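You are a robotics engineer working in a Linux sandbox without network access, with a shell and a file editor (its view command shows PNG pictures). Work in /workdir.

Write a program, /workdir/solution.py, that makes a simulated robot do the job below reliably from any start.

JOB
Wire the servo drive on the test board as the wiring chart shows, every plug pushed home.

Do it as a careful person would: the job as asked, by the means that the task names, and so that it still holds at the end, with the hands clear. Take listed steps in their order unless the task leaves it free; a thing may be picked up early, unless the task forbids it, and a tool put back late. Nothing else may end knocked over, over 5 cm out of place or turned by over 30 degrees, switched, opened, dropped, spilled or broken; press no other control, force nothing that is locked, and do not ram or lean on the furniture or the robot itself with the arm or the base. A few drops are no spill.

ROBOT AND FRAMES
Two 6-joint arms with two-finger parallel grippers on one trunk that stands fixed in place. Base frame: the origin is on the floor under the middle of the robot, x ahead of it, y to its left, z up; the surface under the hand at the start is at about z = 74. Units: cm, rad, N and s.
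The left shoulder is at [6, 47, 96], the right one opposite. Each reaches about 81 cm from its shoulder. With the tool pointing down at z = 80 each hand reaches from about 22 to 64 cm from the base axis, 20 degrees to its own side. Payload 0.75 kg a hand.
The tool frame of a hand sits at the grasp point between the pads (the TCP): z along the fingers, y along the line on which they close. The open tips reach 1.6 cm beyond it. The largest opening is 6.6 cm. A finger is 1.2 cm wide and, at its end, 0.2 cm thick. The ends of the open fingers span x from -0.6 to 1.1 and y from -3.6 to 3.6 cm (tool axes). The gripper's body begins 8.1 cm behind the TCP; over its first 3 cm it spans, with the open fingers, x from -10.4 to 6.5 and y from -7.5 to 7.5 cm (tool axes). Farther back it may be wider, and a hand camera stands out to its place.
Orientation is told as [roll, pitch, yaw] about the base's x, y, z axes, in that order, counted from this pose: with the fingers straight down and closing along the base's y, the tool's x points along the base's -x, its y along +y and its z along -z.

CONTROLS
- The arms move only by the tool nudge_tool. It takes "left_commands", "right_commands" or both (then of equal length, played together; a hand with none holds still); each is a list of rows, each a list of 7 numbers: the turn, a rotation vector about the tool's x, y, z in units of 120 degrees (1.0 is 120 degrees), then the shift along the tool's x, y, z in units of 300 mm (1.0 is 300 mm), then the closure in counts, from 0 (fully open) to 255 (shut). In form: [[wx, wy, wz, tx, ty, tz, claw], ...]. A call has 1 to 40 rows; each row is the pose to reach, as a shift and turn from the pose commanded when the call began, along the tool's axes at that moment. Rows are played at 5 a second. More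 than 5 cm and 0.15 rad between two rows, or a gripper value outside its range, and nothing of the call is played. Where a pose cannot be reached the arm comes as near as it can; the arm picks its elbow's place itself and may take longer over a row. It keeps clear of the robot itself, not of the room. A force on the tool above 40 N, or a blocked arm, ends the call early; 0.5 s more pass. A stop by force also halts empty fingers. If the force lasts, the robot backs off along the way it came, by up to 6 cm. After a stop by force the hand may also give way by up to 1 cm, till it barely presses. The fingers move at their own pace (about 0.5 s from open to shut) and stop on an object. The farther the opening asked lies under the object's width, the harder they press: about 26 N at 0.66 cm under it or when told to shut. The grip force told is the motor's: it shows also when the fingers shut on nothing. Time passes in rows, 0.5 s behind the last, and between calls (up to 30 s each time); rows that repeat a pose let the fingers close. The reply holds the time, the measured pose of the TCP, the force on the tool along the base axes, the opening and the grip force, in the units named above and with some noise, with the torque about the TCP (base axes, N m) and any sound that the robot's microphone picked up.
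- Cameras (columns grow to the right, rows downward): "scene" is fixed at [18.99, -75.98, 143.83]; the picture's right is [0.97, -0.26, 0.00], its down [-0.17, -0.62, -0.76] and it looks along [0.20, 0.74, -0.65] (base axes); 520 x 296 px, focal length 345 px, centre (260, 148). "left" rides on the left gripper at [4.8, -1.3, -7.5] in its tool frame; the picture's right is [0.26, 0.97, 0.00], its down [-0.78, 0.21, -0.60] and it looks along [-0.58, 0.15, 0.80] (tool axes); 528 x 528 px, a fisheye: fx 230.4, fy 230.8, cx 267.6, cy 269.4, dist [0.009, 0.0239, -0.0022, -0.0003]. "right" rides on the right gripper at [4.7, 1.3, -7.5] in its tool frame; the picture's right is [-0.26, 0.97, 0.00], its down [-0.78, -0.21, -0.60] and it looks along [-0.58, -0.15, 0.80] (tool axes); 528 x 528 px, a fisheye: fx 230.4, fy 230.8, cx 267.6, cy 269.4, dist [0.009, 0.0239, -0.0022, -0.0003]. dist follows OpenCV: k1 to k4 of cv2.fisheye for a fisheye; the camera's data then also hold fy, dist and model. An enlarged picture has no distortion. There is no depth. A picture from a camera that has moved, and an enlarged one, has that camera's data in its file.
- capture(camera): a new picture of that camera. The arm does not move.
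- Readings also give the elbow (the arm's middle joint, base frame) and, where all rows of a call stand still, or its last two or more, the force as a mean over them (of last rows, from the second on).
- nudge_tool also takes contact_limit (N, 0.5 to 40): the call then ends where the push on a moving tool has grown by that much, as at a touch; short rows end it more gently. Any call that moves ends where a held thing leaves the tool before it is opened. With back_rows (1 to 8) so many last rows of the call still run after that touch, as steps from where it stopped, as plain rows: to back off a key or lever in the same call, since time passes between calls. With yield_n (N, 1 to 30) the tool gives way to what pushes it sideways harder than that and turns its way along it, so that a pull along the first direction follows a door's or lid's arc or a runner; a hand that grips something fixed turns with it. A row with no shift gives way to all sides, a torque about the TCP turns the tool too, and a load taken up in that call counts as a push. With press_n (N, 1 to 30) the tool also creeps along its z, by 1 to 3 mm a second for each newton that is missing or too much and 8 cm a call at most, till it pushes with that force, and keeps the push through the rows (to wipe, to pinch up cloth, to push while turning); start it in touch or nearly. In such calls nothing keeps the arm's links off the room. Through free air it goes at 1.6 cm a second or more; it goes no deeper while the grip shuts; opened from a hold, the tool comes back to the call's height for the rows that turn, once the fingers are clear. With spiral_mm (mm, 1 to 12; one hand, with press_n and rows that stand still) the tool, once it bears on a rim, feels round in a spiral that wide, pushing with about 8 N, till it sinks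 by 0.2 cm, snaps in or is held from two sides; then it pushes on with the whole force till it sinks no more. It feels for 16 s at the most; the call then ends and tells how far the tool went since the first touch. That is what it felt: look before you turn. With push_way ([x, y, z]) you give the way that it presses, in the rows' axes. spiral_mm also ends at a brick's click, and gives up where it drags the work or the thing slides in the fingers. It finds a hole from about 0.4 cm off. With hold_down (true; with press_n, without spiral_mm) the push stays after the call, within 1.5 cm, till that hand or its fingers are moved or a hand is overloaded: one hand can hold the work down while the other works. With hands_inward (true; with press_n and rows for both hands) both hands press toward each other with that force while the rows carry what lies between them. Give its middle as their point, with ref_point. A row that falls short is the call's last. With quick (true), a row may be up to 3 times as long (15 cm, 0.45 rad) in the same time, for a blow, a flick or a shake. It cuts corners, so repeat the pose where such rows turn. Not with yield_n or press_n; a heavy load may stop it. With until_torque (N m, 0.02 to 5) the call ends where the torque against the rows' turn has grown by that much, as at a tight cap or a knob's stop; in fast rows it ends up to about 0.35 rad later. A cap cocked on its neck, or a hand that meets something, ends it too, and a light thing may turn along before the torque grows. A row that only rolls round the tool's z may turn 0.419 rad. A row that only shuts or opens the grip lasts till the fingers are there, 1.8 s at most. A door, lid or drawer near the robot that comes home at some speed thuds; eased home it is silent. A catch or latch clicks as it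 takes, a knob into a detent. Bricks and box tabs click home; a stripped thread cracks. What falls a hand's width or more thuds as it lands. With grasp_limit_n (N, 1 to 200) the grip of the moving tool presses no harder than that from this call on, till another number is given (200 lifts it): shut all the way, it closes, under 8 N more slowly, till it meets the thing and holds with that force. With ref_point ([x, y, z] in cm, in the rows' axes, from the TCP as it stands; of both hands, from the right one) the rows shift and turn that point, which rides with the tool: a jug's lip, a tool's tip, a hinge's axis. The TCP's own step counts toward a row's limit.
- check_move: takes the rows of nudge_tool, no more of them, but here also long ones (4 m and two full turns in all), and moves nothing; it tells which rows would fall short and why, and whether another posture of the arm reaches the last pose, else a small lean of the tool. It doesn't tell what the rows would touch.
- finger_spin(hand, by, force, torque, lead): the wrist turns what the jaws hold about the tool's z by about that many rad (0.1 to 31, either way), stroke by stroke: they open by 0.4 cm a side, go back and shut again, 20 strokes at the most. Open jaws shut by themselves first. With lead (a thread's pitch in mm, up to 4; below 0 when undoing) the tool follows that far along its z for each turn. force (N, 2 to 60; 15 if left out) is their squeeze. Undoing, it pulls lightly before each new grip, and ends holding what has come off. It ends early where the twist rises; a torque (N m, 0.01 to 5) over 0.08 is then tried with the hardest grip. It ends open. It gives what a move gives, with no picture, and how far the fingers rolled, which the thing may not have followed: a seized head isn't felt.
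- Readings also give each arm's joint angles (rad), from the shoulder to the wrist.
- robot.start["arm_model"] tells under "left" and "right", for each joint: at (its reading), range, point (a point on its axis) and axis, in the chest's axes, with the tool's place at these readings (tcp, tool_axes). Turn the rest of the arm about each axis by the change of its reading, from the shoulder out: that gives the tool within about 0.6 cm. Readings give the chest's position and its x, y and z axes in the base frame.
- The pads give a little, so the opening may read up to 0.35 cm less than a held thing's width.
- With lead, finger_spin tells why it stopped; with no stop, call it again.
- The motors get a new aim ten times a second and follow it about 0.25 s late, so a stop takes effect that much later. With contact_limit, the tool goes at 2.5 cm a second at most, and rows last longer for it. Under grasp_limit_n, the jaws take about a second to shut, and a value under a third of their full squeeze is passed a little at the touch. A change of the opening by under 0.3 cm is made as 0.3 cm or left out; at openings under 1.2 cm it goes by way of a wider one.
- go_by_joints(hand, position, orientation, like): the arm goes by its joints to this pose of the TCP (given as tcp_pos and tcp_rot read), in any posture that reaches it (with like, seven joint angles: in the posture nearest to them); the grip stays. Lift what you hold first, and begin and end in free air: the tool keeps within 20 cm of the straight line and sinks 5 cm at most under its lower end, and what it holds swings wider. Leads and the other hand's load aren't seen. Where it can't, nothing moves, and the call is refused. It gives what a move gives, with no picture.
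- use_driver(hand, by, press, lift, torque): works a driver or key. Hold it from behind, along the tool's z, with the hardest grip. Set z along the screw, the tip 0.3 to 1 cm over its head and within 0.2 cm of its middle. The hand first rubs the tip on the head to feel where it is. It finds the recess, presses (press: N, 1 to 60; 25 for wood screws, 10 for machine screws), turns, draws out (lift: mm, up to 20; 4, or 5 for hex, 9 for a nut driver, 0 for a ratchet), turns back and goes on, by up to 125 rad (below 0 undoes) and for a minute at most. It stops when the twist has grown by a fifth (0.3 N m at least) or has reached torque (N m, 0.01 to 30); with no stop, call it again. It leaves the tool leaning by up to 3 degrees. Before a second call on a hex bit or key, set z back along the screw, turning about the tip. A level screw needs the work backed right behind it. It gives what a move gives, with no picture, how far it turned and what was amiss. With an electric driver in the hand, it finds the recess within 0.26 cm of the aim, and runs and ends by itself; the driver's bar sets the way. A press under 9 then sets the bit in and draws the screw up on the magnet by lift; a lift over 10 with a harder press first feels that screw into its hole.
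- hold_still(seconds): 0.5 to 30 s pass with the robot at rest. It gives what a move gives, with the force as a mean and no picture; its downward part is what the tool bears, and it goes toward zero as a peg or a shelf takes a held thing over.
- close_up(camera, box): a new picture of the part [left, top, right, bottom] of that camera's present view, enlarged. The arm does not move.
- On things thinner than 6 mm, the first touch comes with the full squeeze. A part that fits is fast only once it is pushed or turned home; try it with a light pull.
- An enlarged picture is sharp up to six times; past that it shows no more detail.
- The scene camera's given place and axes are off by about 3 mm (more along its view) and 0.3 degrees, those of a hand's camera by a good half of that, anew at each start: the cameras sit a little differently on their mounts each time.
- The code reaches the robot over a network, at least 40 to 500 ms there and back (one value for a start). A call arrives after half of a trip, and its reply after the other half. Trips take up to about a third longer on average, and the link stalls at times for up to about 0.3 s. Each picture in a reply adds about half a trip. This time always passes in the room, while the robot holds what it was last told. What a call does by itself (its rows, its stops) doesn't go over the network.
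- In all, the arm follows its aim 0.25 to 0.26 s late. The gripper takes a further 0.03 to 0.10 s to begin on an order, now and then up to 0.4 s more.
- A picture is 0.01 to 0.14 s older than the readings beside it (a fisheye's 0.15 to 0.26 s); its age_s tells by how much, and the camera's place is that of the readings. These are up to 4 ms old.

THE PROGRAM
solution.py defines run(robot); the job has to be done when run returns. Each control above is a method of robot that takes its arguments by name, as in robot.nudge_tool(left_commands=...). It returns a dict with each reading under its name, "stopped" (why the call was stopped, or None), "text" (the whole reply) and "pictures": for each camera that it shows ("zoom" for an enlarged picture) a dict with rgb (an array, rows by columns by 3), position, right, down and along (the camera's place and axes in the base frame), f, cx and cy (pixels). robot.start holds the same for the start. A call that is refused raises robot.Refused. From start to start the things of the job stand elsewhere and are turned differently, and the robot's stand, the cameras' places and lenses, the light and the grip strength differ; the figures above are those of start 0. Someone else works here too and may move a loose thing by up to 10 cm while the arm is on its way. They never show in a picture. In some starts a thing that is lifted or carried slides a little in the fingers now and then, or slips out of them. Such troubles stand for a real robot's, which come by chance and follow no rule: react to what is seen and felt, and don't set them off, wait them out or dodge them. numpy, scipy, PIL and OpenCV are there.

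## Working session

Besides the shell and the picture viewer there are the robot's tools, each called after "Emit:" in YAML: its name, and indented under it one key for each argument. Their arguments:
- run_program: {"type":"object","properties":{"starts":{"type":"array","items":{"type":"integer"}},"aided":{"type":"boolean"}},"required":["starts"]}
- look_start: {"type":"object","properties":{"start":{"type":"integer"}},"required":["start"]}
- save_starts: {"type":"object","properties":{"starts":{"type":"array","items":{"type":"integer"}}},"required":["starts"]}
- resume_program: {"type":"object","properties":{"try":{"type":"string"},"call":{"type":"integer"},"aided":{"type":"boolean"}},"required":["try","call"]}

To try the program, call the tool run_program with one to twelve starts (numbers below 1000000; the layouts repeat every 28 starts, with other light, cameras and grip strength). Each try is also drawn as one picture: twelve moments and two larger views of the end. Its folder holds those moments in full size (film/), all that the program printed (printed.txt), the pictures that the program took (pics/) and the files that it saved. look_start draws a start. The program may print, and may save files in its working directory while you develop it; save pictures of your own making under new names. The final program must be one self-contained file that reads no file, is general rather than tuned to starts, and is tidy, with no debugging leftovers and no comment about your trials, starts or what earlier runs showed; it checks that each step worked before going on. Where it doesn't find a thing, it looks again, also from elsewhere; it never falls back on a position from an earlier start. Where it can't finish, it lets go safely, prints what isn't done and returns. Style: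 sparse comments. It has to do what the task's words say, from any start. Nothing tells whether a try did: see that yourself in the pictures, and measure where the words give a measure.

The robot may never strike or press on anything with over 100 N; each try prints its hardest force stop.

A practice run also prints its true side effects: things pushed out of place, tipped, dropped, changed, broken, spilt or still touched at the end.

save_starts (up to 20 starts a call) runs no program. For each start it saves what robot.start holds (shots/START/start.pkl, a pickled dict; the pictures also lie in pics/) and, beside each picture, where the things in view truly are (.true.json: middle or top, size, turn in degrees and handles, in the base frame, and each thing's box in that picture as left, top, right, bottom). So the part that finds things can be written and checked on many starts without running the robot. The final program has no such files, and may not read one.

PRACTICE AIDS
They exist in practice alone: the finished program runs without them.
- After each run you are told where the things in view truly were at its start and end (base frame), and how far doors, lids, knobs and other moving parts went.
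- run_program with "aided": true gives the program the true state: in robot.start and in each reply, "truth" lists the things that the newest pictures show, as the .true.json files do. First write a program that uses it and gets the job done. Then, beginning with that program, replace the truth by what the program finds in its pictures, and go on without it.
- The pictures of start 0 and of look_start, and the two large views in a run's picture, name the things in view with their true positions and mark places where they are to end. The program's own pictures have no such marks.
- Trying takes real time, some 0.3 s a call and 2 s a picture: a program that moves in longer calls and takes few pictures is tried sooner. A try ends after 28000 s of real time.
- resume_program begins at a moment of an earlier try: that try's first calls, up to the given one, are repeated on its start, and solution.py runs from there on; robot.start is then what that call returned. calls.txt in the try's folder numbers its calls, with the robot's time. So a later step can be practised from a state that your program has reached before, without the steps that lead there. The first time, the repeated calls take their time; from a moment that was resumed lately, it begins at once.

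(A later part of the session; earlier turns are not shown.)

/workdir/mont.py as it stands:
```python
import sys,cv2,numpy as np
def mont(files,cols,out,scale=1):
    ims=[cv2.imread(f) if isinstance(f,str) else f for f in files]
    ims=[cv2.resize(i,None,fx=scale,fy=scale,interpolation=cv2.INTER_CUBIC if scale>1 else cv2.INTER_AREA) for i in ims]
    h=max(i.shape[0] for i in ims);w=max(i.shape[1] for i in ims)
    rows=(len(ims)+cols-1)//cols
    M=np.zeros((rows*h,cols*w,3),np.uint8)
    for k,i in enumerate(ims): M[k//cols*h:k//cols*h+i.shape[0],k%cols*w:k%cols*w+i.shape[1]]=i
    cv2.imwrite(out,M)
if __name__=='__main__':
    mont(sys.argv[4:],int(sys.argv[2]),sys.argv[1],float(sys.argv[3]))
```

View /workdir/v/a.png

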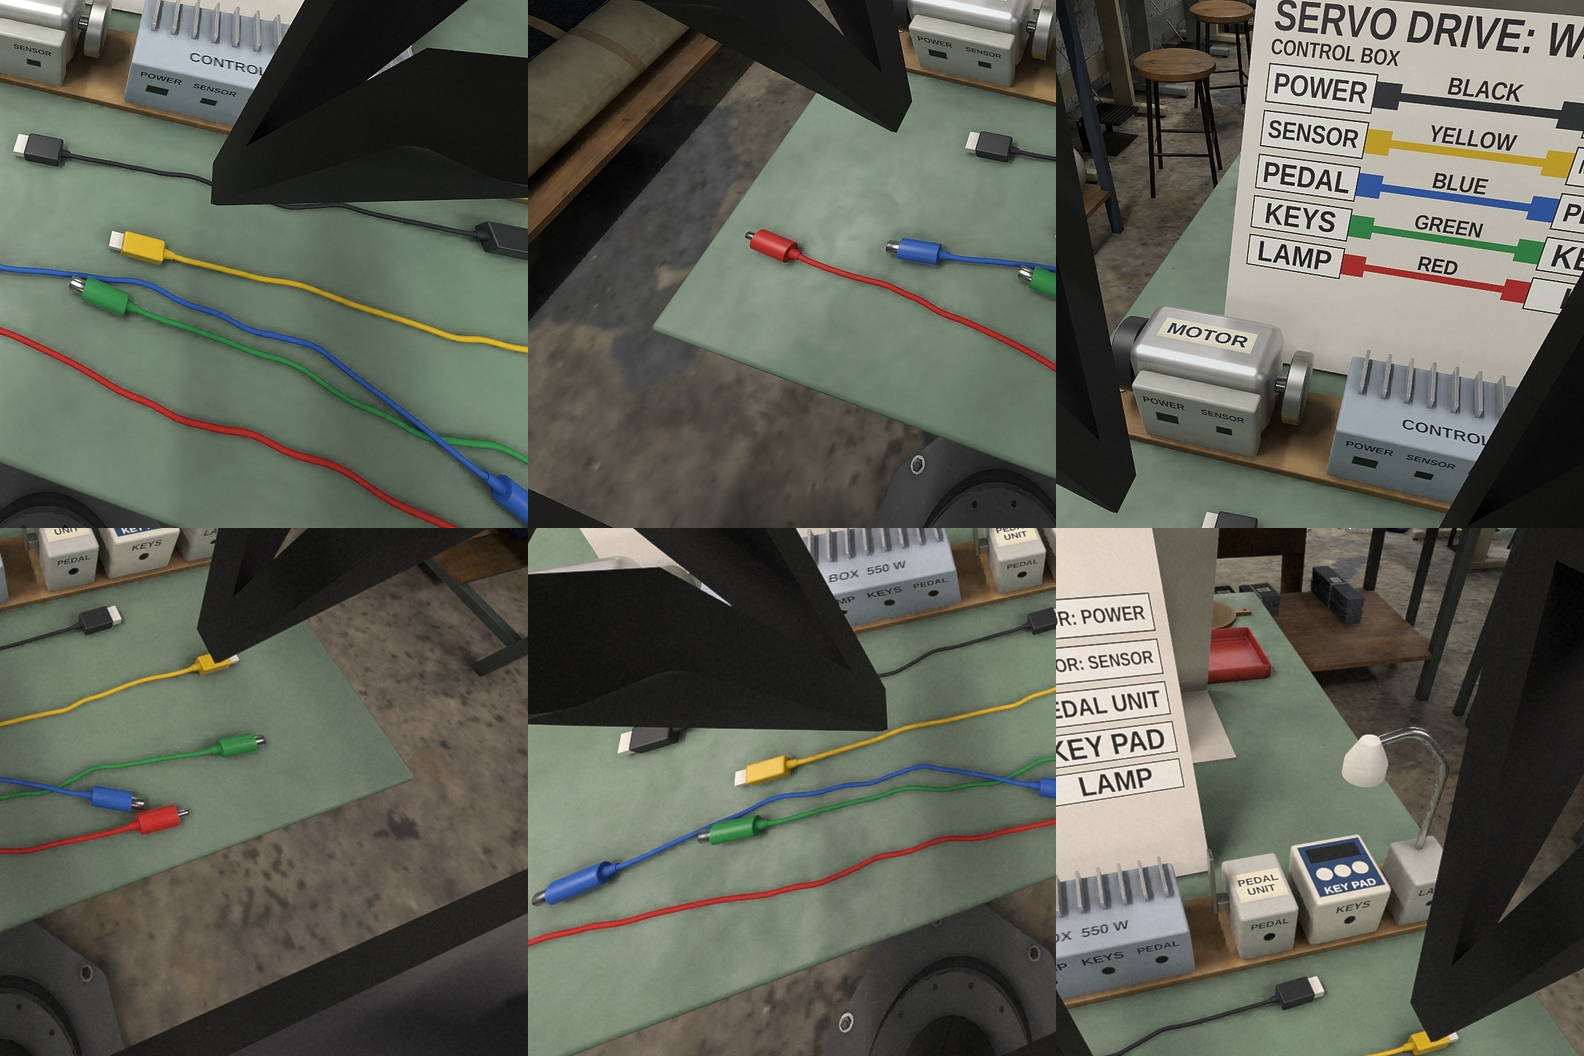

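View /workdir/v/b.png

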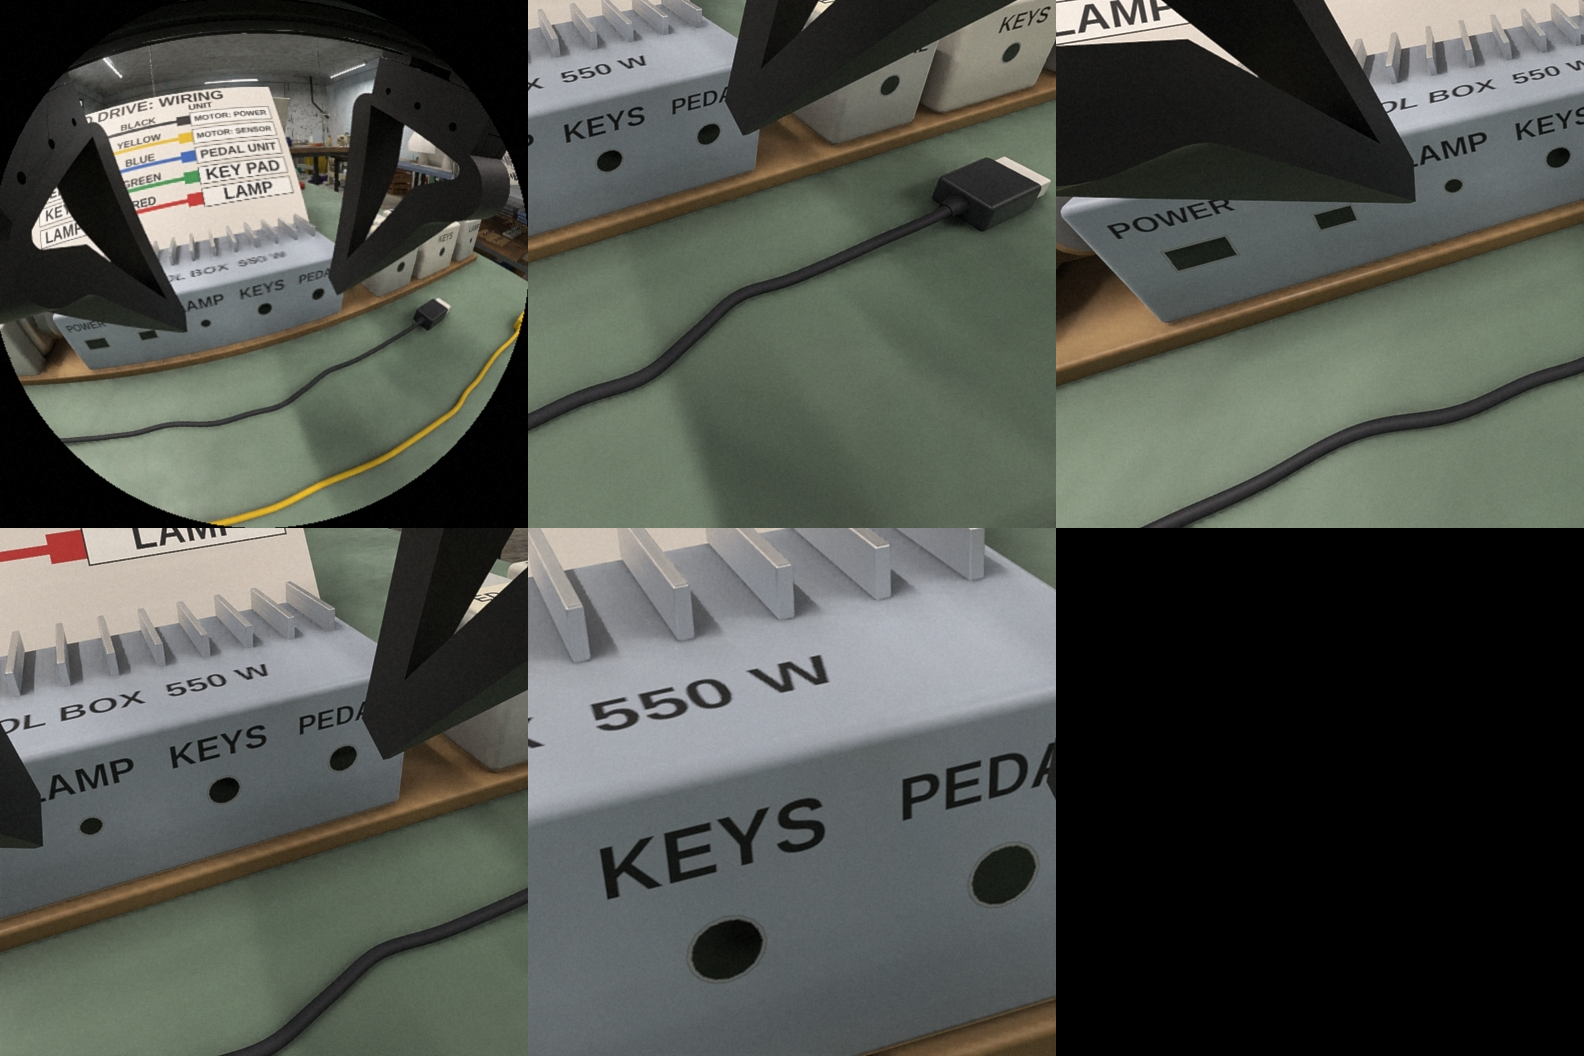

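```bash
cd /workdir; cat > kin.py <<'E'
import numpy as np
from scipy.spatial.transform import Rotation as Rot
R0=np.diag([-1.,1,-1])
def Rof(rpy): return Rot.from_euler('xyz',rpy).as_matrix()@R0
def rpyof(R): return Rot.from_matrix(R@R0).as_euler('xyz')
def rv(v): return Rot.from_rotvec(v).as_matrix()
def logr(R): return Rot.from_matrix(R).as_rotvec()
E
python3 - <<'E'
import pickle,numpy as np
from kin import *
def Rz(a): return rv([0,0,a])
def Ry(a): return rv([0,a,0])
def Rx(a): return rv([a,0,0])
for s in range(6):
  d=pickle.load(open(f'shots/{s}/start.pkl','rb'))
  for h,sg in (('left',1),('right',-1)):
    m=d['arm_model'][h]; q=np.array(m['at'])[[0,1,3,4,5,6]]
    R=Rz(-sg*q[0]); R=R@Ry(q[1]); p=np.array([6,47*sg,0])+R@np.array([6,0,30.])
    e=p.copy()
    R=R@Ry(q[2]-np.pi/2); p=p+R@np.array([30.,0,0])
    w=p.copy()
    R=R@Rx(-sg*q[3])@Ry(q[4])@Rx(-sg*q[5])
    T=np.array(m['tool_axes']).T
    print(s,h,np.round(e-m['point'][3],2),np.round(w-m['point'][5],2),np.round(R.T@(np.array(m['tcp'])-w),2),np.round(R.T@T,3).tolist(), np.round(np.array(m['tcp'])+d['chest position']-d[h+'_tcp_pos'],2))
    pic=d['pictures'][h]; Rt=Rof(d[h+'_tcp_rot'])
    print('     cam',np.round(Rt.T@(pic['position']-d[h+'_tcp_pos']),2),np.round(Rt.T@pic['right'],3),np.round(Rt.T@pic['along'],3),pic['f'],pic['fy'],pic['cx'],pic['cy'],pic['dist'])
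E
cat > exp.py <<'E'
def run(robot):
    robot.go_by_joints(hand='left',position=[36,10,93],orientation=[0,-0.6,0])
    robot.go_by_joints(hand='right',position=[36,-14,93],orientation=[0,-0.6,0])
    for h in ('left','right'):
        robot.capture(camera=h)
    robot.close_up(camera='left',box=[90,100,300,310])
    robot.close_up(camera='right',box=[220,100,430,310])
E
cat kin.py exp.py > solution.py
```

```text
0 left [ 0.03 -0.04 -0.03] [ 0.02 -0.03 -0.02] [19.95  0.03 -0.02] [[0.001, 0.0, 1.0], [-0.001, 1.0, -0.0], [-1.0, -0.001, 0.001]] [ 0.01  0.01 -0.01]
     cam [ 4.82 -1.35 -7.47] [ 0.256  0.967 -0.001] [-0.576  0.153  0.803] 230.4 230.8 267.6 269.4 [ 0.009   0.0239 -0.0022 -0.0003]
0 right [ 0.03  0.03 -0.01] [ 0.03  0.04 -0.01] [19.97 -0.03 -0.02] [[0.001, -0.0, 1.0], [0.001, 1.0, 0.0], [-1.0, 0.001, 0.001]] [-0.01  0.02  0.02]
     cam [ 4.84  1.31 -7.56] [-0.257  0.966 -0.001] [-0.576 -0.153  0.803] 230.4 230.8 267.6 269.4 [ 0.009   0.0239 -0.0022 -0.0003]
1 left [ 0.03 -0.03  0.  ] [ 0.03 -0.03 -0.  ] [19.97  0.04 -0.02] [[0.001, -0.0, 1.0], [-0.001, 1.0, 0.0], [-1.0, -0.001, 0.001]] [-0.02  0.02 -0.02]
     cam [ 4.83 -1.33 -7.51] [0.258 0.966 0.   ] [-0.576  0.154  0.803] 230.4 230.8 267.6 269.4 [ 0.009   0.0239 -0.0022 -0.0003]
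1 right [ 0.03  0.03 -0.01] [ 0.03  0.03 -0.  ] [19.97 -0.04 -0.02] [[0.001, 0.0, 1.0], [0.001, 1.0, -0.0], [-1.0, 0.001, 0.001]] [-0.02  0.01 -0.02]
     cam [ 4.85  1.26 -7.55] [-0.254  0.967  0.   ] [-0.576 -0.152  0.803] 230.4 230.8 267.6 269.4 [ 0.009   0.0239 -0.0022 -0.0003]
2 left [ 0.02 -0.04 -0.01] [ 0.02 -0.04 -0.01] [19.96  0.04 -0.02] [[0.001, -0.0, 1.0], [-0.001, 1.0, 0.0], [-1.0, -0.001, 0.001]] [0.   0.01 0.01]
     cam [ 4.81 -1.32 -7.52] [ 0.257  0.966 -0.002] [-0.577  0.155  0.802] 230.4 230.8 267.6 269.4 [ 0.009   0.0239 -0.0022 -0.0003]
2 right [ 0.04  0.03 -0.01] [ 0.03  0.02 -0.01] [19.97 -0.03 -0.03] [[0.001, 0.0, 1.0], [0.001, 1.0, -0.0], [-1.0, 0.001, 0.001]] [ 0.01 -0.02  0.  ]
     cam [ 4.83  1.27 -7.53] [-0.256  0.966 -0.001] [-0.577 -0.152  0.802] 230.4 230.8 267.6 269.4 [ 0.009   0.0239 -0.0022 -0.0003]
3 left [ 0.02 -0.03 -0.02] [ 0.02 -0.03 -0.01] [19.97  0.03 -0.02] [[0.001, -0.0, 1.0], [-0.001, 1.0, 0.0], [-1.0, -0.001, 0.001]] [ 0.01 -0.01 -0.01]
     cam [ 4.79 -1.34 -7.5 ] [0.256 0.967 0.001] [-0.578  0.152  0.802] 230.4 230.8 267.6 269.4 [ 0.009   0.0239 -0.0022 -0.0003]
3 right [ 0.03  0.04 -0.01] [ 0.03  0.04 -0.01] [ 1.997e+01 -3.000e-02 -1.000e-02] [[0.001, 0.0, 1.0], [0.001, 1.0, -0.0], [-1.0, 0.001, 0.001]] [-0.01 -0.02 -0.01]
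     cam [ 4.88  1.25 -7.53] [-0.256  0.967 -0.   ] [-0.578 -0.153  0.802] 230.4 230.8 267.6 269.4 [ 0.009   0.0239 -0.0022 -0.0003]
4 left [ 0.04 -0.02 -0.  ] [ 0.04 -0.02 -0.  ] [ 1.997e+01  1.000e-02 -3.000e-02] [[0.001, -0.0, 1.0], [-0.001, 1.0, 0.0], [-1.0, -0.001, 0.001]] [ 0.    0.   -0.01]
     cam [ 4.79 -1.36 -7.5 ] [ 0.257  0.967 -0.001] [-0.576  0.154  0.803] 230.4 230.8 267.6 269.4 [ 0.009   0.0239 -0.0022 -0.0003]
4 right [ 0.02  0.04 -0.01] [ 0.01  0.04 -0.02] [ 1.996e+01 -3.000e-02 -1.000e-02] [[0.001, 0.0, 1.0], [0.001, 1.0, -0.0], [-1.0, 0.001, 0.001]] [ 0.  0. -0.]
     cam [ 4.84  1.27 -7.54] [-0.256  0.967  0.   ] [-0.578 -0.153  0.802] 230.4 230.8 267.6 269.4 [ 0.009   0.0239 -0.0022 -0.0003]
5 left [ 0.03 -0.03 -0.  ] [ 0.03 -0.04 -0.01] [19.97  0.04 -0.02] [[0.001, 0.0, 1.0], [-0.001, 1.0, 0.0], [-1.0, -0.001, 0.001]] [0.01 0.01 0.02]
     cam [ 4.8  -1.34 -7.52] [ 0.255  0.967 -0.001] [-0.578  0.153  0.801] 230.4 230.8 267.6 269.4 [ 0.009   0.0239 -0.0022 -0.0003]
5 right [ 0.03  0.04 -0.02] [ 0.03  0.03 -0.02] [19.96 -0.03 -0.02] [[0.001, -0.0, 1.0], [0.001, 1.0, 0.0], [-1.0, 0.001, 0.001]] [ 0.    0.   -0.02]
     cam [ 4.84  1.26 -7.52] [-0.256  0.967 -0.001] [-0.577 -0.152  0.802] 230.4 230.8 267.6 269.4 [ 0.009   0.0239 -0.0022 -0.0003]
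```

Emit:
run_program:
  starts: [1,2,3,4,5,6,7,8,9,10,11,12]

```text
start 1: the program ran to its end; ended at 4 s after 6 calls; force stops 0; side effects: none; picture: runs/004_start1/film.png
truly, at the start (base frame, cm): black lead middle [44.8, 6.4, 74.3]; black plug middle [42.8, 25.6, 74.7], turned 6.0 degrees; black plug middle [46.7, -12.8, 74.7], turned -174.0 degrees; yellow lead middle [36.1, -6.5, 74.3]; yellow plug middle [32.2, 12.4, 74.7], turned 12.0 degrees; yellow plug middle [40.0, -25.4, 74.7], turned -166.0 degrees; blue lead middle [39.4, 16.8, 74.4]; blue plug middle [39.0, 36.1, 74.8], turned -1.0 degrees; blue plug middle [40.2, -2.6, 74.8], turned -174.0 degrees; green lead middle [40.9, 2.9, 74.5]; green plug middle [36.2, 21.7, 74.8], turned 5.0 degrees; green plug middle [50.0, -14.2, 74.9], turned -146.0 degrees; red lead middle [28.4, 11.2, 74.3]; red plug middle [28.9, 37.4, 74.8], turned -1.0 degrees; red plug middle [27.6, -14.9, 74.8], turned 179.0 degrees
truly, at the end (base frame, cm): black lead middle [44.8, 6.4, 74.3]; black plug middle [42.8, 25.6, 74.7], turned 6.0 degrees; black plug middle [46.7, -12.8, 74.7], turned -174.0 degrees; yellow lead middle [36.1, -6.5, 74.3]; yellow plug middle [32.2, 12.4, 74.7], turned 12.0 degrees; yellow plug middle [40.0, -25.4, 74.7], turned -166.0 degrees; blue lead middle [39.4, 16.8, 74.4]; blue plug middle [39.0, 36.1, 74.8], turned -1.0 degrees; blue plug middle [40.2, -2.6, 74.8], turned -174.0 degrees; green lead middle [40.9, 2.9, 74.5]; green plug middle [36.2, 21.7, 74.8], turned 5.0 degrees; green plug middle [50.0, -14.2, 74.9], turned -146.0 degrees; red lead middle [28.4, 11.2, 74.3]; red plug middle [28.9, 37.4, 74.8], turned -1.0 degrees; red plug middle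 [27.6, -14.9, 74.8], turned 179.0 degrees; wiring chart middle [74.5, 4.7, 87.3], turned -92.0 degrees

start 2: the program ran to its end; ended at 4 s after 6 calls; force stops 0; side effects: none; picture: runs/004_start2/film.png
truly, at the start (base frame, cm): black lead middle [34.9, -0.9, 74.3]; black plug middle [36.9, 18.3, 74.7], turned -6.0 degrees; black plug middle [32.7, -20.1, 74.7], turned 174.0 degrees; yellow lead middle [34.9, -10.1, 74.4]; yellow plug middle [35.0, 9.2, 74.7], turned -2.0 degrees; yellow plug middle [34.8, -29.4, 74.7], turned 180.0 degrees; blue lead middle [33.1, 12.3, 74.4]; blue plug middle [33.1, 31.6, 74.8], turned 0.0 degrees; blue plug middle [32.9, -7.1, 74.8], turned 180.0 degrees; green lead middle [28.2, -9.6, 74.4]; green plug middle [30.7, 9.8, 74.8], turned -8.0 degrees; green plug middle [25.4, -29.0, 74.8], turned 172.0 degrees; red lead middle [26.0, 4.0, 74.3]; red plug middle [27.1, 30.1, 74.8], turned -3.0 degrees; red plug middle [24.5, -22.1, 74.8], turned 177.0 degrees; wiring chart middle [69.4, -3.9, 87.3], turned -89.0 degrees
truly, at the end (base frame, cm): black lead middle [34.9, -0.9, 74.3]; black plug middle [36.9, 18.3, 74.7], turned -6.0 degrees; black plug middle [32.7, -20.1, 74.7], turned 174.0 degrees; yellow lead middle [34.9, -10.1, 74.4]; yellow plug middle [35.0, 9.2, 74.7], turned -2.0 degrees; yellow plug middle [34.8, -29.4, 74.7], turned 180.0 degrees; blue lead middle [33.1, 12.3, 74.4]; blue plug middle [33.1, 31.6, 74.8], turned 0.0 degrees; blue plug middle [32.9, -7.1, 74.8], turned 180.0 degrees; green lead middle [28.2, -9.6, 74.4]; green plug middle [30.7, 9.8, 74.8], turned -8.0 degrees; green plug middle [25.4, -29.0, 74.8], turned 172.0 degrees; red lead middle [26.0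, 4.0, 74.3]; red plug middle [27.1, 30.1, 74.8], turned -3.0 degrees; red plug middle [24.5, -22.1, 74.8], turned 177.0 degrees; wiring chart middle [69.4, -3.9, 87.3], turned -89.0 degrees

start 3: the program ran to its end; ended at 4 s after 6 calls; force stops 0; side effects: none; picture: runs/004_start3/film.png
truly, at the start (base frame, cm): black lead middle [40.3, 9.7, 74.3]; black plug middle [38.7, 28.9, 74.7], turned 4.0 degrees; black plug middle [41.7, -9.6, 74.7], turned -175.0 degrees; yellow lead middle [32.9, -6.3, 74.3]; yellow plug middle [29.7, 12.8, 74.7], turned 9.0 degrees; yellow plug middle [36.0, -25.3, 74.7], turned -171.0 degrees; blue lead middle [39.9, -6.3, 74.4]; blue plug middle [37.7, 12.9, 74.8], turned 6.0 degrees; blue plug middle [41.8, -25.6, 74.8], turned -174.0 degrees; green lead middle [31.0, -13.6, 74.4]; green plug middle [28.7, 5.8, 74.8], turned 6.0 degrees; green plug middle [33.1, -33.1, 74.8], turned -174.0 degrees; red lead middle [26.8, 2.2, 74.3]; red plug middle [28.6, 28.2, 74.8], turned -4.0 degrees; red plug middle [24.8, -23.9, 74.8], turned 176.0 degrees; wiring chart middle [68.7, -4.0, 87.3], turned -88.0 degrees
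truly, at the end (base frame, cm): black lead middle [40.3, 9.7, 74.3]; black plug middle [38.7, 28.9, 74.7], turned 4.0 degrees; black plug middle [41.7, -9.6, 74.7], turned -175.0 degrees; yellow lead middle [32.9, -6.3, 74.3]; yellow plug middle [29.7, 12.8, 74.7], turned 9.0 degrees; yellow plug middle [36.0, -25.3, 74.7], turned -171.0 degrees; blue lead middle [39.9, -6.3, 74.4]; blue plug middle [37.7, 12.9, 74.8], turned 6.0 degrees; blue plug middle [41.8, -25.6, 74.8], turned -174.0 degrees; green lead middle [31.0, -13.6, 74.4]; green plug middle [28.7, 5.8, 74.8], turned 6.0 degrees; green plug middle [33.1, -33.1, 74.8], turned -174.0 degrees; red lead middle [26.8, 2.2, 74.3]; red plug middle [28.6, 28.2, 74.8], turned -4.0 degrees; red plug middle [24.8, -23.9, 74.8], turned 176.0 degrees; wiring chart middle [68.7, -4.0, 87.3], turned -88.0 degrees

start 4: the program ran to its end; ended at 4 s after 6 calls; force stops 0; side effects: none; picture: runs/004_start4/film.png
truly, at the start (base frame, cm): black lead middle [44.3, 8.4, 74.4]; black plug middle [43.4, 27.7, 74.7], turned 4.0 degrees; black plug middle [43.0, -10.8, 74.8], turned 170.0 degrees; yellow lead middle [45.1, -10.2, 74.3]; yellow plug middle [41.3, 8.7, 74.7], turned 16.0 degrees; yellow plug middle [47.4, -29.4, 74.7], turned -173.0 degrees; blue lead middle [43.2, 16.0, 74.5]; blue plug middle [38.8, 34.8, 74.8], turned 10.0 degrees; blue plug middle [47.3, -2.9, 74.8], turned -174.0 degrees; green lead middle [35.1, -0.4, 74.4]; green plug middle [34.6, 19.1, 74.8], turned -1.0 degrees; green plug middle [36.6, -20.0, 74.8], turned -176.0 degrees; red lead middle [32.2, 12.3, 74.3]; red plug middle [32.3, 38.5, 74.8], turned 0.0 degrees; red plug middle [31.8, -13.8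, 74.8], turned 179.0 degrees
truly, at the end (base frame, cm): black lead middle [44.3, 8.4, 74.4]; black plug middle [43.4, 27.7, 74.7], turned 4.0 degrees; black plug middle [43.0, -10.8, 74.8], turned 170.0 degrees; yellow lead middle [45.1, -10.2, 74.3]; yellow plug middle [41.3, 8.7, 74.7], turned 16.0 degrees; yellow plug middle [47.4, -29.4, 74.7], turned -173.0 degrees; blue lead middle [43.2, 16.0, 74.5]; blue plug middle [38.8, 34.8, 74.8], turned 10.0 degrees; blue plug middle [47.3, -2.9, 74.8], turned -174.0 degrees; green lead middle [35.1, -0.4, 74.4]; green plug middle [34.6, 19.1, 74.8], turned -1.0 degrees; green plug middle [36.6, -20.0, 74.8], turned -176.0 degrees; red lead middle [32.2, 12.3, 74.3]; red plug middle [32.3, 38.5, 74.8], turned 0.0 degrees; red plug middle [31.8, -13.8, 74.8], turned 179.0 degrees; wiring chart middle [74.4, 5.8, 87.3], turned -91.0 degrees

start 5: the program ran to its end; ended at 4 s after 6 calls; force stops 0; side effects: none; picture: runs/004_start5/film.png
truly, at the start (base frame, cm): black lead middle [47.4, 7.5, 74.3]; black plug middle [48.7, 26.8, 74.7], turned -4.0 degrees; black plug middle [45.5, -11.7, 74.7], turned 174.0 degrees; yellow lead middle [48.0, -5.9, 74.3]; yellow plug middle [50.7, 13.2, 74.7], turned -14.0 degrees; yellow plug middle [46.9, -25.2, 74.7], turned 178.0 degrees; blue lead middle [37.9, 14.1, 74.4]; blue plug middle [37.7, 33.4, 74.8], turned 0.0 degrees; blue plug middle [40.7, -4.9, 74.8], turned -163.0 degrees; green lead middle [29.4, -5.3, 74.4]; green plug middle [27.9, 14.2, 74.8], turned 4.0 degrees; green plug middle [30.7, -24.8, 74.8], turned -176.0 degrees; red lead middle [35.3, 5.2, 74.3]; red plug middle [33.1, 31.3, 74.8], turned 5.0 degrees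; red plug middle [37.3, -20.9, 74.8], turned -175.0 degrees
truly, at the end (base frame, cm): black lead middle [47.4, 7.5, 74.3]; black plug middle [48.7, 26.8, 74.7], turned -4.0 degrees; black plug middle [45.5, -11.7, 74.7], turned 174.0 degrees; yellow lead middle [48.0, -5.9, 74.3]; yellow plug middle [50.7, 13.2, 74.7], turned -14.0 degrees; yellow plug middle [46.9, -25.2, 74.7], turned 178.0 degrees; blue lead middle [37.9, 14.1, 74.4]; blue plug middle [37.7, 33.4, 74.8], turned 0.0 degrees; blue plug middle [40.7, -4.9, 74.8], turned -163.0 degrees; green lead middle [29.4, -5.3, 74.4]; green plug middle [27.9, 14.2, 74.8], turned 4.0 degrees; green plug middle [30.7, -24.8, 74.8], turned -176.0 degrees; red lead middle [35.3, 5.2, 74.3]; red plug middle [33.1, 31.3, 74.8], turned 5.0 degrees; red plug middle [37.3, -20.9, 74.8], turned -175.0 degrees; wiring chart middle [74.4, 1.0, 87.3], turned -88.0 degrees

start 6: the program ran to its end; ended at 5 s after 6 calls; force stops 0; side effects: none; picture: runs/004_start6/film.png
truly, at the start (base frame, cm): black lead middle [42.4, 5.3, 74.4]; black plug middle [43.9, 24.6, 74.7], turned -5.0 degrees; black plug middle [39.6, -13.7, 74.8], turned 165.0 degrees; yellow lead middle [38.0, -18.2, 74.3]; yellow plug middle [38.4, 1.1, 74.7], turned -1.0 degrees; yellow plug middle [37.4, -37.4, 74.7], turned 179.0 degrees; blue lead middle [40.7, -1.3, 74.3]; blue plug middle [38.0, 17.8, 74.8], turned 7.0 degrees; blue plug middle [43.0, -20.5, 74.8], turned -178.0 degrees; green lead middle [30.6, -21.2, 74.4]; green plug middle [29.5, -1.6, 74.8], turned 3.0 degrees; green plug middle [31.3, -40.8, 74.8], turned -177.0 degrees; red lead middle [31.0, -1.3, 74.3]; red plug middle [28.2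, 24.7, 74.8], turned 6.0 degrees; red plug middle [33.5, -27.3, 74.8], turned -174.0 degrees; wiring chart middle [68.7, -7.0, 87.3], turned -89.0 degrees
truly, at the end (base frame, cm): black lead middle [42.4, 5.3, 74.4]; black plug middle [43.9, 24.6, 74.7], turned -5.0 degrees; black plug middle [39.6, -13.7, 74.8], turned 165.0 degrees; yellow lead middle [38.0, -18.2, 74.3]; yellow plug middle [38.4, 1.1, 74.7], turned -1.0 degrees; yellow plug middle [37.4, -37.4, 74.7], turned 179.0 degrees; blue lead middle [40.7, -1.3, 74.3]; blue plug middle [38.0, 17.8, 74.8], turned 7.0 degrees; blue plug middle [43.0, -20.5, 74.8], turned -178.0 degrees; green lead middle [30.6, -21.2, 74.4]; green plug middle [29.5, -1.6, 74.8], turned 3.0 degrees; green plug middle [31.3, -40.8, 74.8], turned -177.0 degrees; red lead middle [31.0, -1.3, 74.3]; red plug middle [28.2, 24.7, 74.8], turned 6.0 degrees; red plug middle [33.5, -27.3, 74.8], turned -174.0 degrees; wiring chart middle [68.7, -7.0, 87.3], turned -89.0 degrees

start 7: the program ran to its end; ended at 6 s after 6 calls; force stops 0; side effects: none; picture: runs/004_start7/film.png
truly, at the start (base frame, cm): black lead middle [37.2, 3.2, 74.5]; black plug middle [39.0, 22.3, 74.7], turned 1.0 degrees; black plug middle [33.9, -15.7, 74.7], turned 173.0 degrees; yellow lead middle [35.7, 2.2, 74.4]; yellow plug middle [30.1, 20.7, 74.7], turned 11.0 degrees; yellow plug middle [41.1, -16.2, 74.7], turned -166.0 degrees; blue lead middle [34.3, 11.5, 74.4]; blue plug middle [35.0, 30.8, 74.8], turned -2.0 degrees; blue plug middle [33.5, -7.8, 74.8], turned -177.0 degrees; green lead middle [30.0, -14.0, 74.4]; green plug middle [30.4, 5.5, 74.8], turned -2.0 degrees; green plug middle [29.4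, -33.6, 74.8], turned 178.0 degrees; red lead middle [25.8, 11.0, 74.3]; red plug middle [25.9, 37.1, 74.8], turned -1.0 degrees; red plug middle [25.3, -15.2, 74.8], turned 179.0 degrees
truly, at the end (base frame, cm): black lead middle [37.2, 3.2, 74.5]; black plug middle [39.0, 22.3, 74.7], turned 1.0 degrees; black plug middle [33.9, -15.7, 74.7], turned 173.0 degrees; yellow lead middle [35.7, 2.2, 74.4]; yellow plug middle [30.1, 20.7, 74.7], turned 11.0 degrees; yellow plug middle [41.1, -16.2, 74.7], turned -166.0 degrees; blue lead middle [34.3, 11.5, 74.4]; blue plug middle [35.0, 30.8, 74.8], turned -2.0 degrees; blue plug middle [33.5, -7.8, 74.8], turned -177.0 degrees; green lead middle [30.0, -14.0, 74.4]; green plug middle [30.4, 5.5, 74.8], turned -2.0 degrees; green plug middle [29.4, -33.6, 74.8], turned 178.0 degrees; red lead middle [25.8, 11.0, 74.3]; red plug middle [25.9, 37.1, 74.8], turned -1.0 degrees; red plug middle [25.3, -15.2, 74.8], turned 179.0 degrees; wiring chart middle [69.2, 6.2, 87.3], turned -88.0 degrees

start 8: the program ran to its end; ended at 6 s after 6 calls; force stops 0; side effects: none; picture: runs/004_start8/film.png
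truly, at the start (base frame, cm): black lead middle [40.7, 7.0, 74.3]; black plug middle [41.8, 26.3, 74.7], turned -3.0 degrees; black plug middle [39.5, -12.3, 74.7], turned 177.0 degrees; yellow lead middle [32.9, 2.0, 74.3]; yellow plug middle [30.5, 21.2, 74.7], turned 7.0 degrees; yellow plug middle [35.3, -17.1, 74.7], turned -172.0 degrees; blue lead middle [36.3, 13.2, 74.4]; blue plug middle [37.2, 32.6, 74.8], turned -3.0 degrees; blue plug middle [35.3, -6.1, 74.8], turned 179.0 degrees; green lead middle [31.3, -7.5, 74.4]; green plug middle [30.1, 12.0, 74.8], turned 3.0 degrees; green plug middle [32.3, -27.1, 74.8], turned -177.0 degrees; red lead middle [26.4, 9.7, 74.3]; red plug middle [27.0, 35.9, 74.8], turned -2.0 degrees; red plug middle [25.6, -16.4, 74.8], turned 179.0 degrees
truly, at the end (base frame, cm): black lead middle [40.7, 7.0, 74.3]; black plug middle [41.8, 26.3, 74.7], turned -3.0 degrees; black plug middle [39.5, -12.3, 74.7], turned 177.0 degrees; yellow lead middle [32.9, 2.0, 74.3]; yellow plug middle [30.5, 21.2, 74.7], turned 7.0 degrees; yellow plug middle [35.3, -17.1, 74.7], turned -172.0 degrees; blue lead middle [36.3, 13.2, 74.4]; blue plug middle [37.2, 32.6, 74.8], turned -3.0 degrees; blue plug middle [35.3, -6.1, 74.8], turned 179.0 degrees; green lead middle [31.3, -7.5, 74.4]; green plug middle [30.1, 12.0, 74.8], turned 3.0 degrees; green plug middle [32.3, -27.1, 74.8], turned -177.0 degrees; red lead middle [26.4, 9.7, 74.3]; red plug middle [27.0, 35.9, 74.8], turned -2.0 degrees; red plug middle [25.6, -16.4, 74.8], turned 179.0 degrees; wiring chart middle [69.6, 1.0, 87.3], turned -89.0 degrees

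start 9: the program ran to its end; ended at 4 s after 6 calls; force stops 0; side effects: none; picture: runs/004_start9/film.png
truly, at the start (base frame, cm): black lead middle [41.2, 0.7, 74.3]; black plug middle [40.0, 20.0, 74.7], turned 2.0 degrees; black plug middle [43.8, -18.3, 74.7], turned -167.0 degrees; yellow lead middle [41.4, -21.0, 74.3]; yellow plug middle [43.8, -1.8, 74.7], turned -7.0 degrees; yellow plug middle [38.9, -40.1, 74.7], turned 173.0 degrees; blue lead middle [33.1, 3.1, 74.4]; blue plug middle [33.0, 22.5, 74.8], turned 0.0 degrees; blue plug middle [32.9, -16.2, 74.8], turned 180.0 degrees; green lead middle [28.2, -14.7, 74.4]; green plug middle [30.4, 4.8, 74.8], turned -7.0 degrees; green plug middle [25.6, -34.1, 74.8], turned 173.0 degrees; red lead middle [26.1, 0.8, 74.3]; red plug middle [29.0, 26.8, 74.8], turned -7.0 degrees; red plug middle [22.9, -25.2, 74.8], turned 173.0 degrees; wiring chart middle [69.6, -13.2, 87.3], turned -88.0 degrees
truly, at the end (base frame, cm): black lead middle [41.2, 0.7, 74.3]; black plug middle [40.0, 20.0, 74.7], turned 2.0 degrees; black plug middle [43.8, -18.3, 74.7], turned -167.0 degrees; yellow lead middle [41.4, -21.0, 74.3]; yellow plug middle [43.8, -1.8, 74.7], turned -7.0 degrees; yellow plug middle [38.9, -40.1, 74.7], turned 173.0 degrees; blue lead middle [33.1, 3.1, 74.4]; blue plug middle [33.0, 22.5, 74.8], turned 0.0 degrees; blue plug middle [32.9, -16.2, 74.8], turned 180.0 degrees; green lead middle [28.2, -14.7, 74.4]; green plug middle [30.4, 4.8, 74.8], turned -7.0 degrees; green plug middle [25.6, -34.1, 74.8], turned 173.0 degrees; red lead middle [26.1, 0.8, 74.3]; red plug middle [29.0, 26.8, 74.8], turned -7.0 degrees; wiring chart middle [69.6, -13.2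, 87.3], turned -88.0 degrees

start 10: the program ran to its end; ended at 5 s after 6 calls; force stops 0; side effects: none; picture: runs/004_start10/film.png
truly, at the start (base frame, cm): black lead middle [42.8, 3.2, 74.3]; black plug middle [41.9, 22.5, 74.7], turned 3.0 degrees; black plug middle [43.6, -16.0, 74.7], turned -177.0 degrees; yellow lead middle [38.5, -16.0, 74.3]; yellow plug middle [36.1, 3.2, 74.7], turned 7.0 degrees; yellow plug middle [40.8, -35.1, 74.7], turned -173.0 degrees; blue lead middle [32.5, 6.6, 74.4]; blue plug middle [33.2, 25.9, 74.8], turned -2.0 degrees; blue plug middle [31.6, -12.8, 74.8], turned 179.0 degrees; green lead middle [28.3, -19.2, 74.4]; green plug middle [24.9, -0.2, 74.8], turned 21.0 degrees; green plug middle [27.6, -38.8, 74.8], turned 176.0 degrees; red lead middle [31.4, 1.1, 74.3]; red plug middle [29.2, 27.2, 74.8], turned 4.0 degrees; red plug middle [33.2, -25.0, 74.8], turned -175.0 degrees
truly, at the end (base frame, cm): black lead middle [42.8, 3.2, 74.3]; black plug middle [41.9, 22.5, 74.7], turned 3.0 degrees; black plug middle [43.6, -16.0, 74.7], turned -177.0 degrees; yellow lead middle [38.5, -16.0, 74.3]; yellow plug middle [36.1, 3.2, 74.7], turned 7.0 degrees; yellow plug middle [40.8, -35.1, 74.7], turned -173.0 degrees; blue lead middle [32.5, 6.6, 74.4]; blue plug middle [33.2, 25.9, 74.8], turned -2.0 degrees; blue plug middle [31.6, -12.8, 74.8], turned 179.0 degrees; green lead middle [28.3, -19.2, 74.4]; green plug middle [27.6, -38.8, 74.8], turned 176.0 degrees; red lead middle [31.4, 1.1, 74.3]; red plug middle [29.2, 27.2, 74.8], turned 4.0 degrees; red plug middle [33.2, -25.0, 74.8], turned -175.0 degrees; wiring chart middle [69.9, -2.2, 87.3], turned -90.0 degrees

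start 11: the program ran to its end; ended at 4 s after 6 calls; force stops 0; side effects: none; picture: runs/004_start11/film.png
truly, at the start (base frame, cm): black lead middle [45.8, 8.3, 74.3]; black plug middle [44.2, 27.6, 74.7], turned 4.0 degrees; black plug middle [47.3, -10.9, 74.7], turned -175.0 degrees; yellow lead middle [40.9, -9.8, 74.3]; yellow plug middle [43.2, 9.4, 74.7], turned -6.0 degrees; yellow plug middle [38.3, -28.9, 74.7], turned 172.0 degrees; blue lead middle [45.0, 0.1, 74.4]; blue plug middle [43.7, 19.4, 74.8], turned 4.0 degrees; blue plug middle [46.0, -19.2, 74.8], turned -177.0 degrees; green lead middle [34.5, -4.7, 74.4]; green plug middle [35.4, 14.9, 74.8], turned -3.0 degrees; green plug middle [33.3, -24.2, 74.8], turned 177.0 degrees; red lead middle [29.8, 7.7, 74.3]; red plug middle [29.6, 33.9, 74.8], turned 0.0 degrees; red plug middle [29.7, -18.4, 74.8], turned -180.0 degrees; wiring chart middle [73.2, 3.1, 87.3], turned -89.0 degrees
truly, at the end (base frame, cm): black lead middle [45.8, 8.3, 74.3]; black plug middle [44.2, 27.6, 74.7], turned 4.0 degrees; black plug middle [47.3, -10.9, 74.7], turned -175.0 degrees; yellow lead middle [40.9, -9.8, 74.3]; yellow plug middle [43.2, 9.4, 74.7], turned -6.0 degrees; yellow plug middle [38.3, -28.9, 74.7], turned 172.0 degrees; blue lead middle [45.0, 0.1, 74.4]; blue plug middle [43.7, 19.4, 74.8], turned 4.0 degrees; blue plug middle [46.0, -19.2, 74.8], turned -177.0 degrees; green lead middle [34.5, -4.7, 74.4]; green plug middle [35.4, 14.9, 74.8], turned -3.0 degrees; green plug middle [33.3, -24.2, 74.8], turned 177.0 degrees; red lead middle [29.8, 7.7, 74.3]; red plug middle [29.6, 33.9, 74.8], turned 0.0 degrees; red plug middle [29.7, -18.4, 74.8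], turned -180.0 degrees; wiring chart middle [73.2, 3.1, 87.3], turned -89.0 degrees

start 12: the program ran to its end; ended at 4 s after 6 calls; force stops 0; side effects: none; picture: runs/004_start12/film.png
truly, at the start (base frame, cm): black lead middle [40.8, 9.0, 74.3]; black plug middle [43.6, 28.1, 74.7], turned -9.0 degrees; black plug middle [37.9, -10.0, 74.7], turned 171.0 degrees; yellow lead middle [46.4, 4.7, 74.3]; yellow plug middle [48.8, 23.9, 74.7], turned -6.0 degrees; yellow plug middle [44.4, -14.4, 74.7], turned 173.0 degrees; blue lead middle [47.3, 19.4, 74.5]; blue plug middle [45.2, 38.6, 74.8], turned 5.0 degrees; blue plug middle [49.2, 0.2, 74.8], turned 179.0 degrees; green lead middle [37.9, -8.4, 74.7]; green plug middle [47.5, 8.0, 75.0], turned -48.0 degrees; green plug middle [35.8, -27.3, 74.8], turned -174.0 degrees; red lead middle [33.5, 16.2, 74.3]; red plug middle [36.5, 42.1, 74.8], turned -7.0 degrees; red plug middle [30.1, -9.8, 74.8], turned 173.0 degrees
truly, at the end (base frame, cm): black lead middle [40.8, 9.0, 74.3]; black plug middle [43.6, 28.1, 74.7], turned -9.0 degrees; black plug middle [37.9, -10.0, 74.7], turned 171.0 degrees; yellow lead middle [46.4, 4.7, 74.3]; yellow plug middle [48.8, 23.9, 74.7], turned -6.0 degrees; yellow plug middle [44.4, -14.4, 74.7], turned 173.0 degrees; blue lead middle [47.3, 19.4, 74.5]; blue plug middle [45.2, 38.6, 74.8], turned 5.0 degrees; blue plug middle [49.2, 0.2, 74.8], turned 179.0 degrees; green lead middle [37.9, -8.4, 74.7]; green plug middle [47.5, 8.0, 75.0], turned -48.0 degrees; green plug middle [35.8, -27.3, 74.8], turned -174.0 degrees; red lead middle [33.5, 16.2, 74.3]; red plug middle [36.5, 42.1, 74.8], turned -7.0 degrees; red plug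 middle [30.1, -9.8, 74.8], turned 173.0 degrees; wiring chart middle [73.7, 13.2, 87.3], turned -89.0 degrees
```

```bash
cd /workdir; ls runs runs/*start1/pics
```

```text
runs:
003_start0
004_start1
004_start10
004_start11
004_start12
004_start2
004_start3
004_start4
004_start5
004_start6
004_start7
004_start8
004_start9

runs/004_start1/pics:
000_left.json
000_left.png
000_right.json
000_right.png
000_scene.json
000_scene.png
003_left.json
003_left.png
004_right.json
004_right.png
005_zoom.json
005_zoom.png
006_zoom.json
006_zoom.png
```

```bash
cd /workdir; python3 - <<'E'
import cv2,numpy as np
from mont import mont
ims=[]
for s in range(1,13):
    P=f'runs/004_start{s}/pics/'
    ims+= [cv2.imread(P+f+'.png')[::-1,::-1][:300] for f in ['005_zoom','006_zoom']]
mont(ims,4,'v/a.png',0.9)
mont([cv2.imread(f'runs/004_start{s}/pics/{f}.png')[::-1,::-1] for s in (1,9,12) for f in ['003_left','004_right']],3,'v/b.png')
E
```

```text
[ WARN:0@0.115] global loadsave.cpp:275 findDecoder imread_('runs/004_start8/pics/006_zoom.png'): can't open/read file: check file path/integrity
Traceback (most recent call last):
  File "<stdin>", line 6, in <module>
TypeError: 'NoneType' object is not subscriptable
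```

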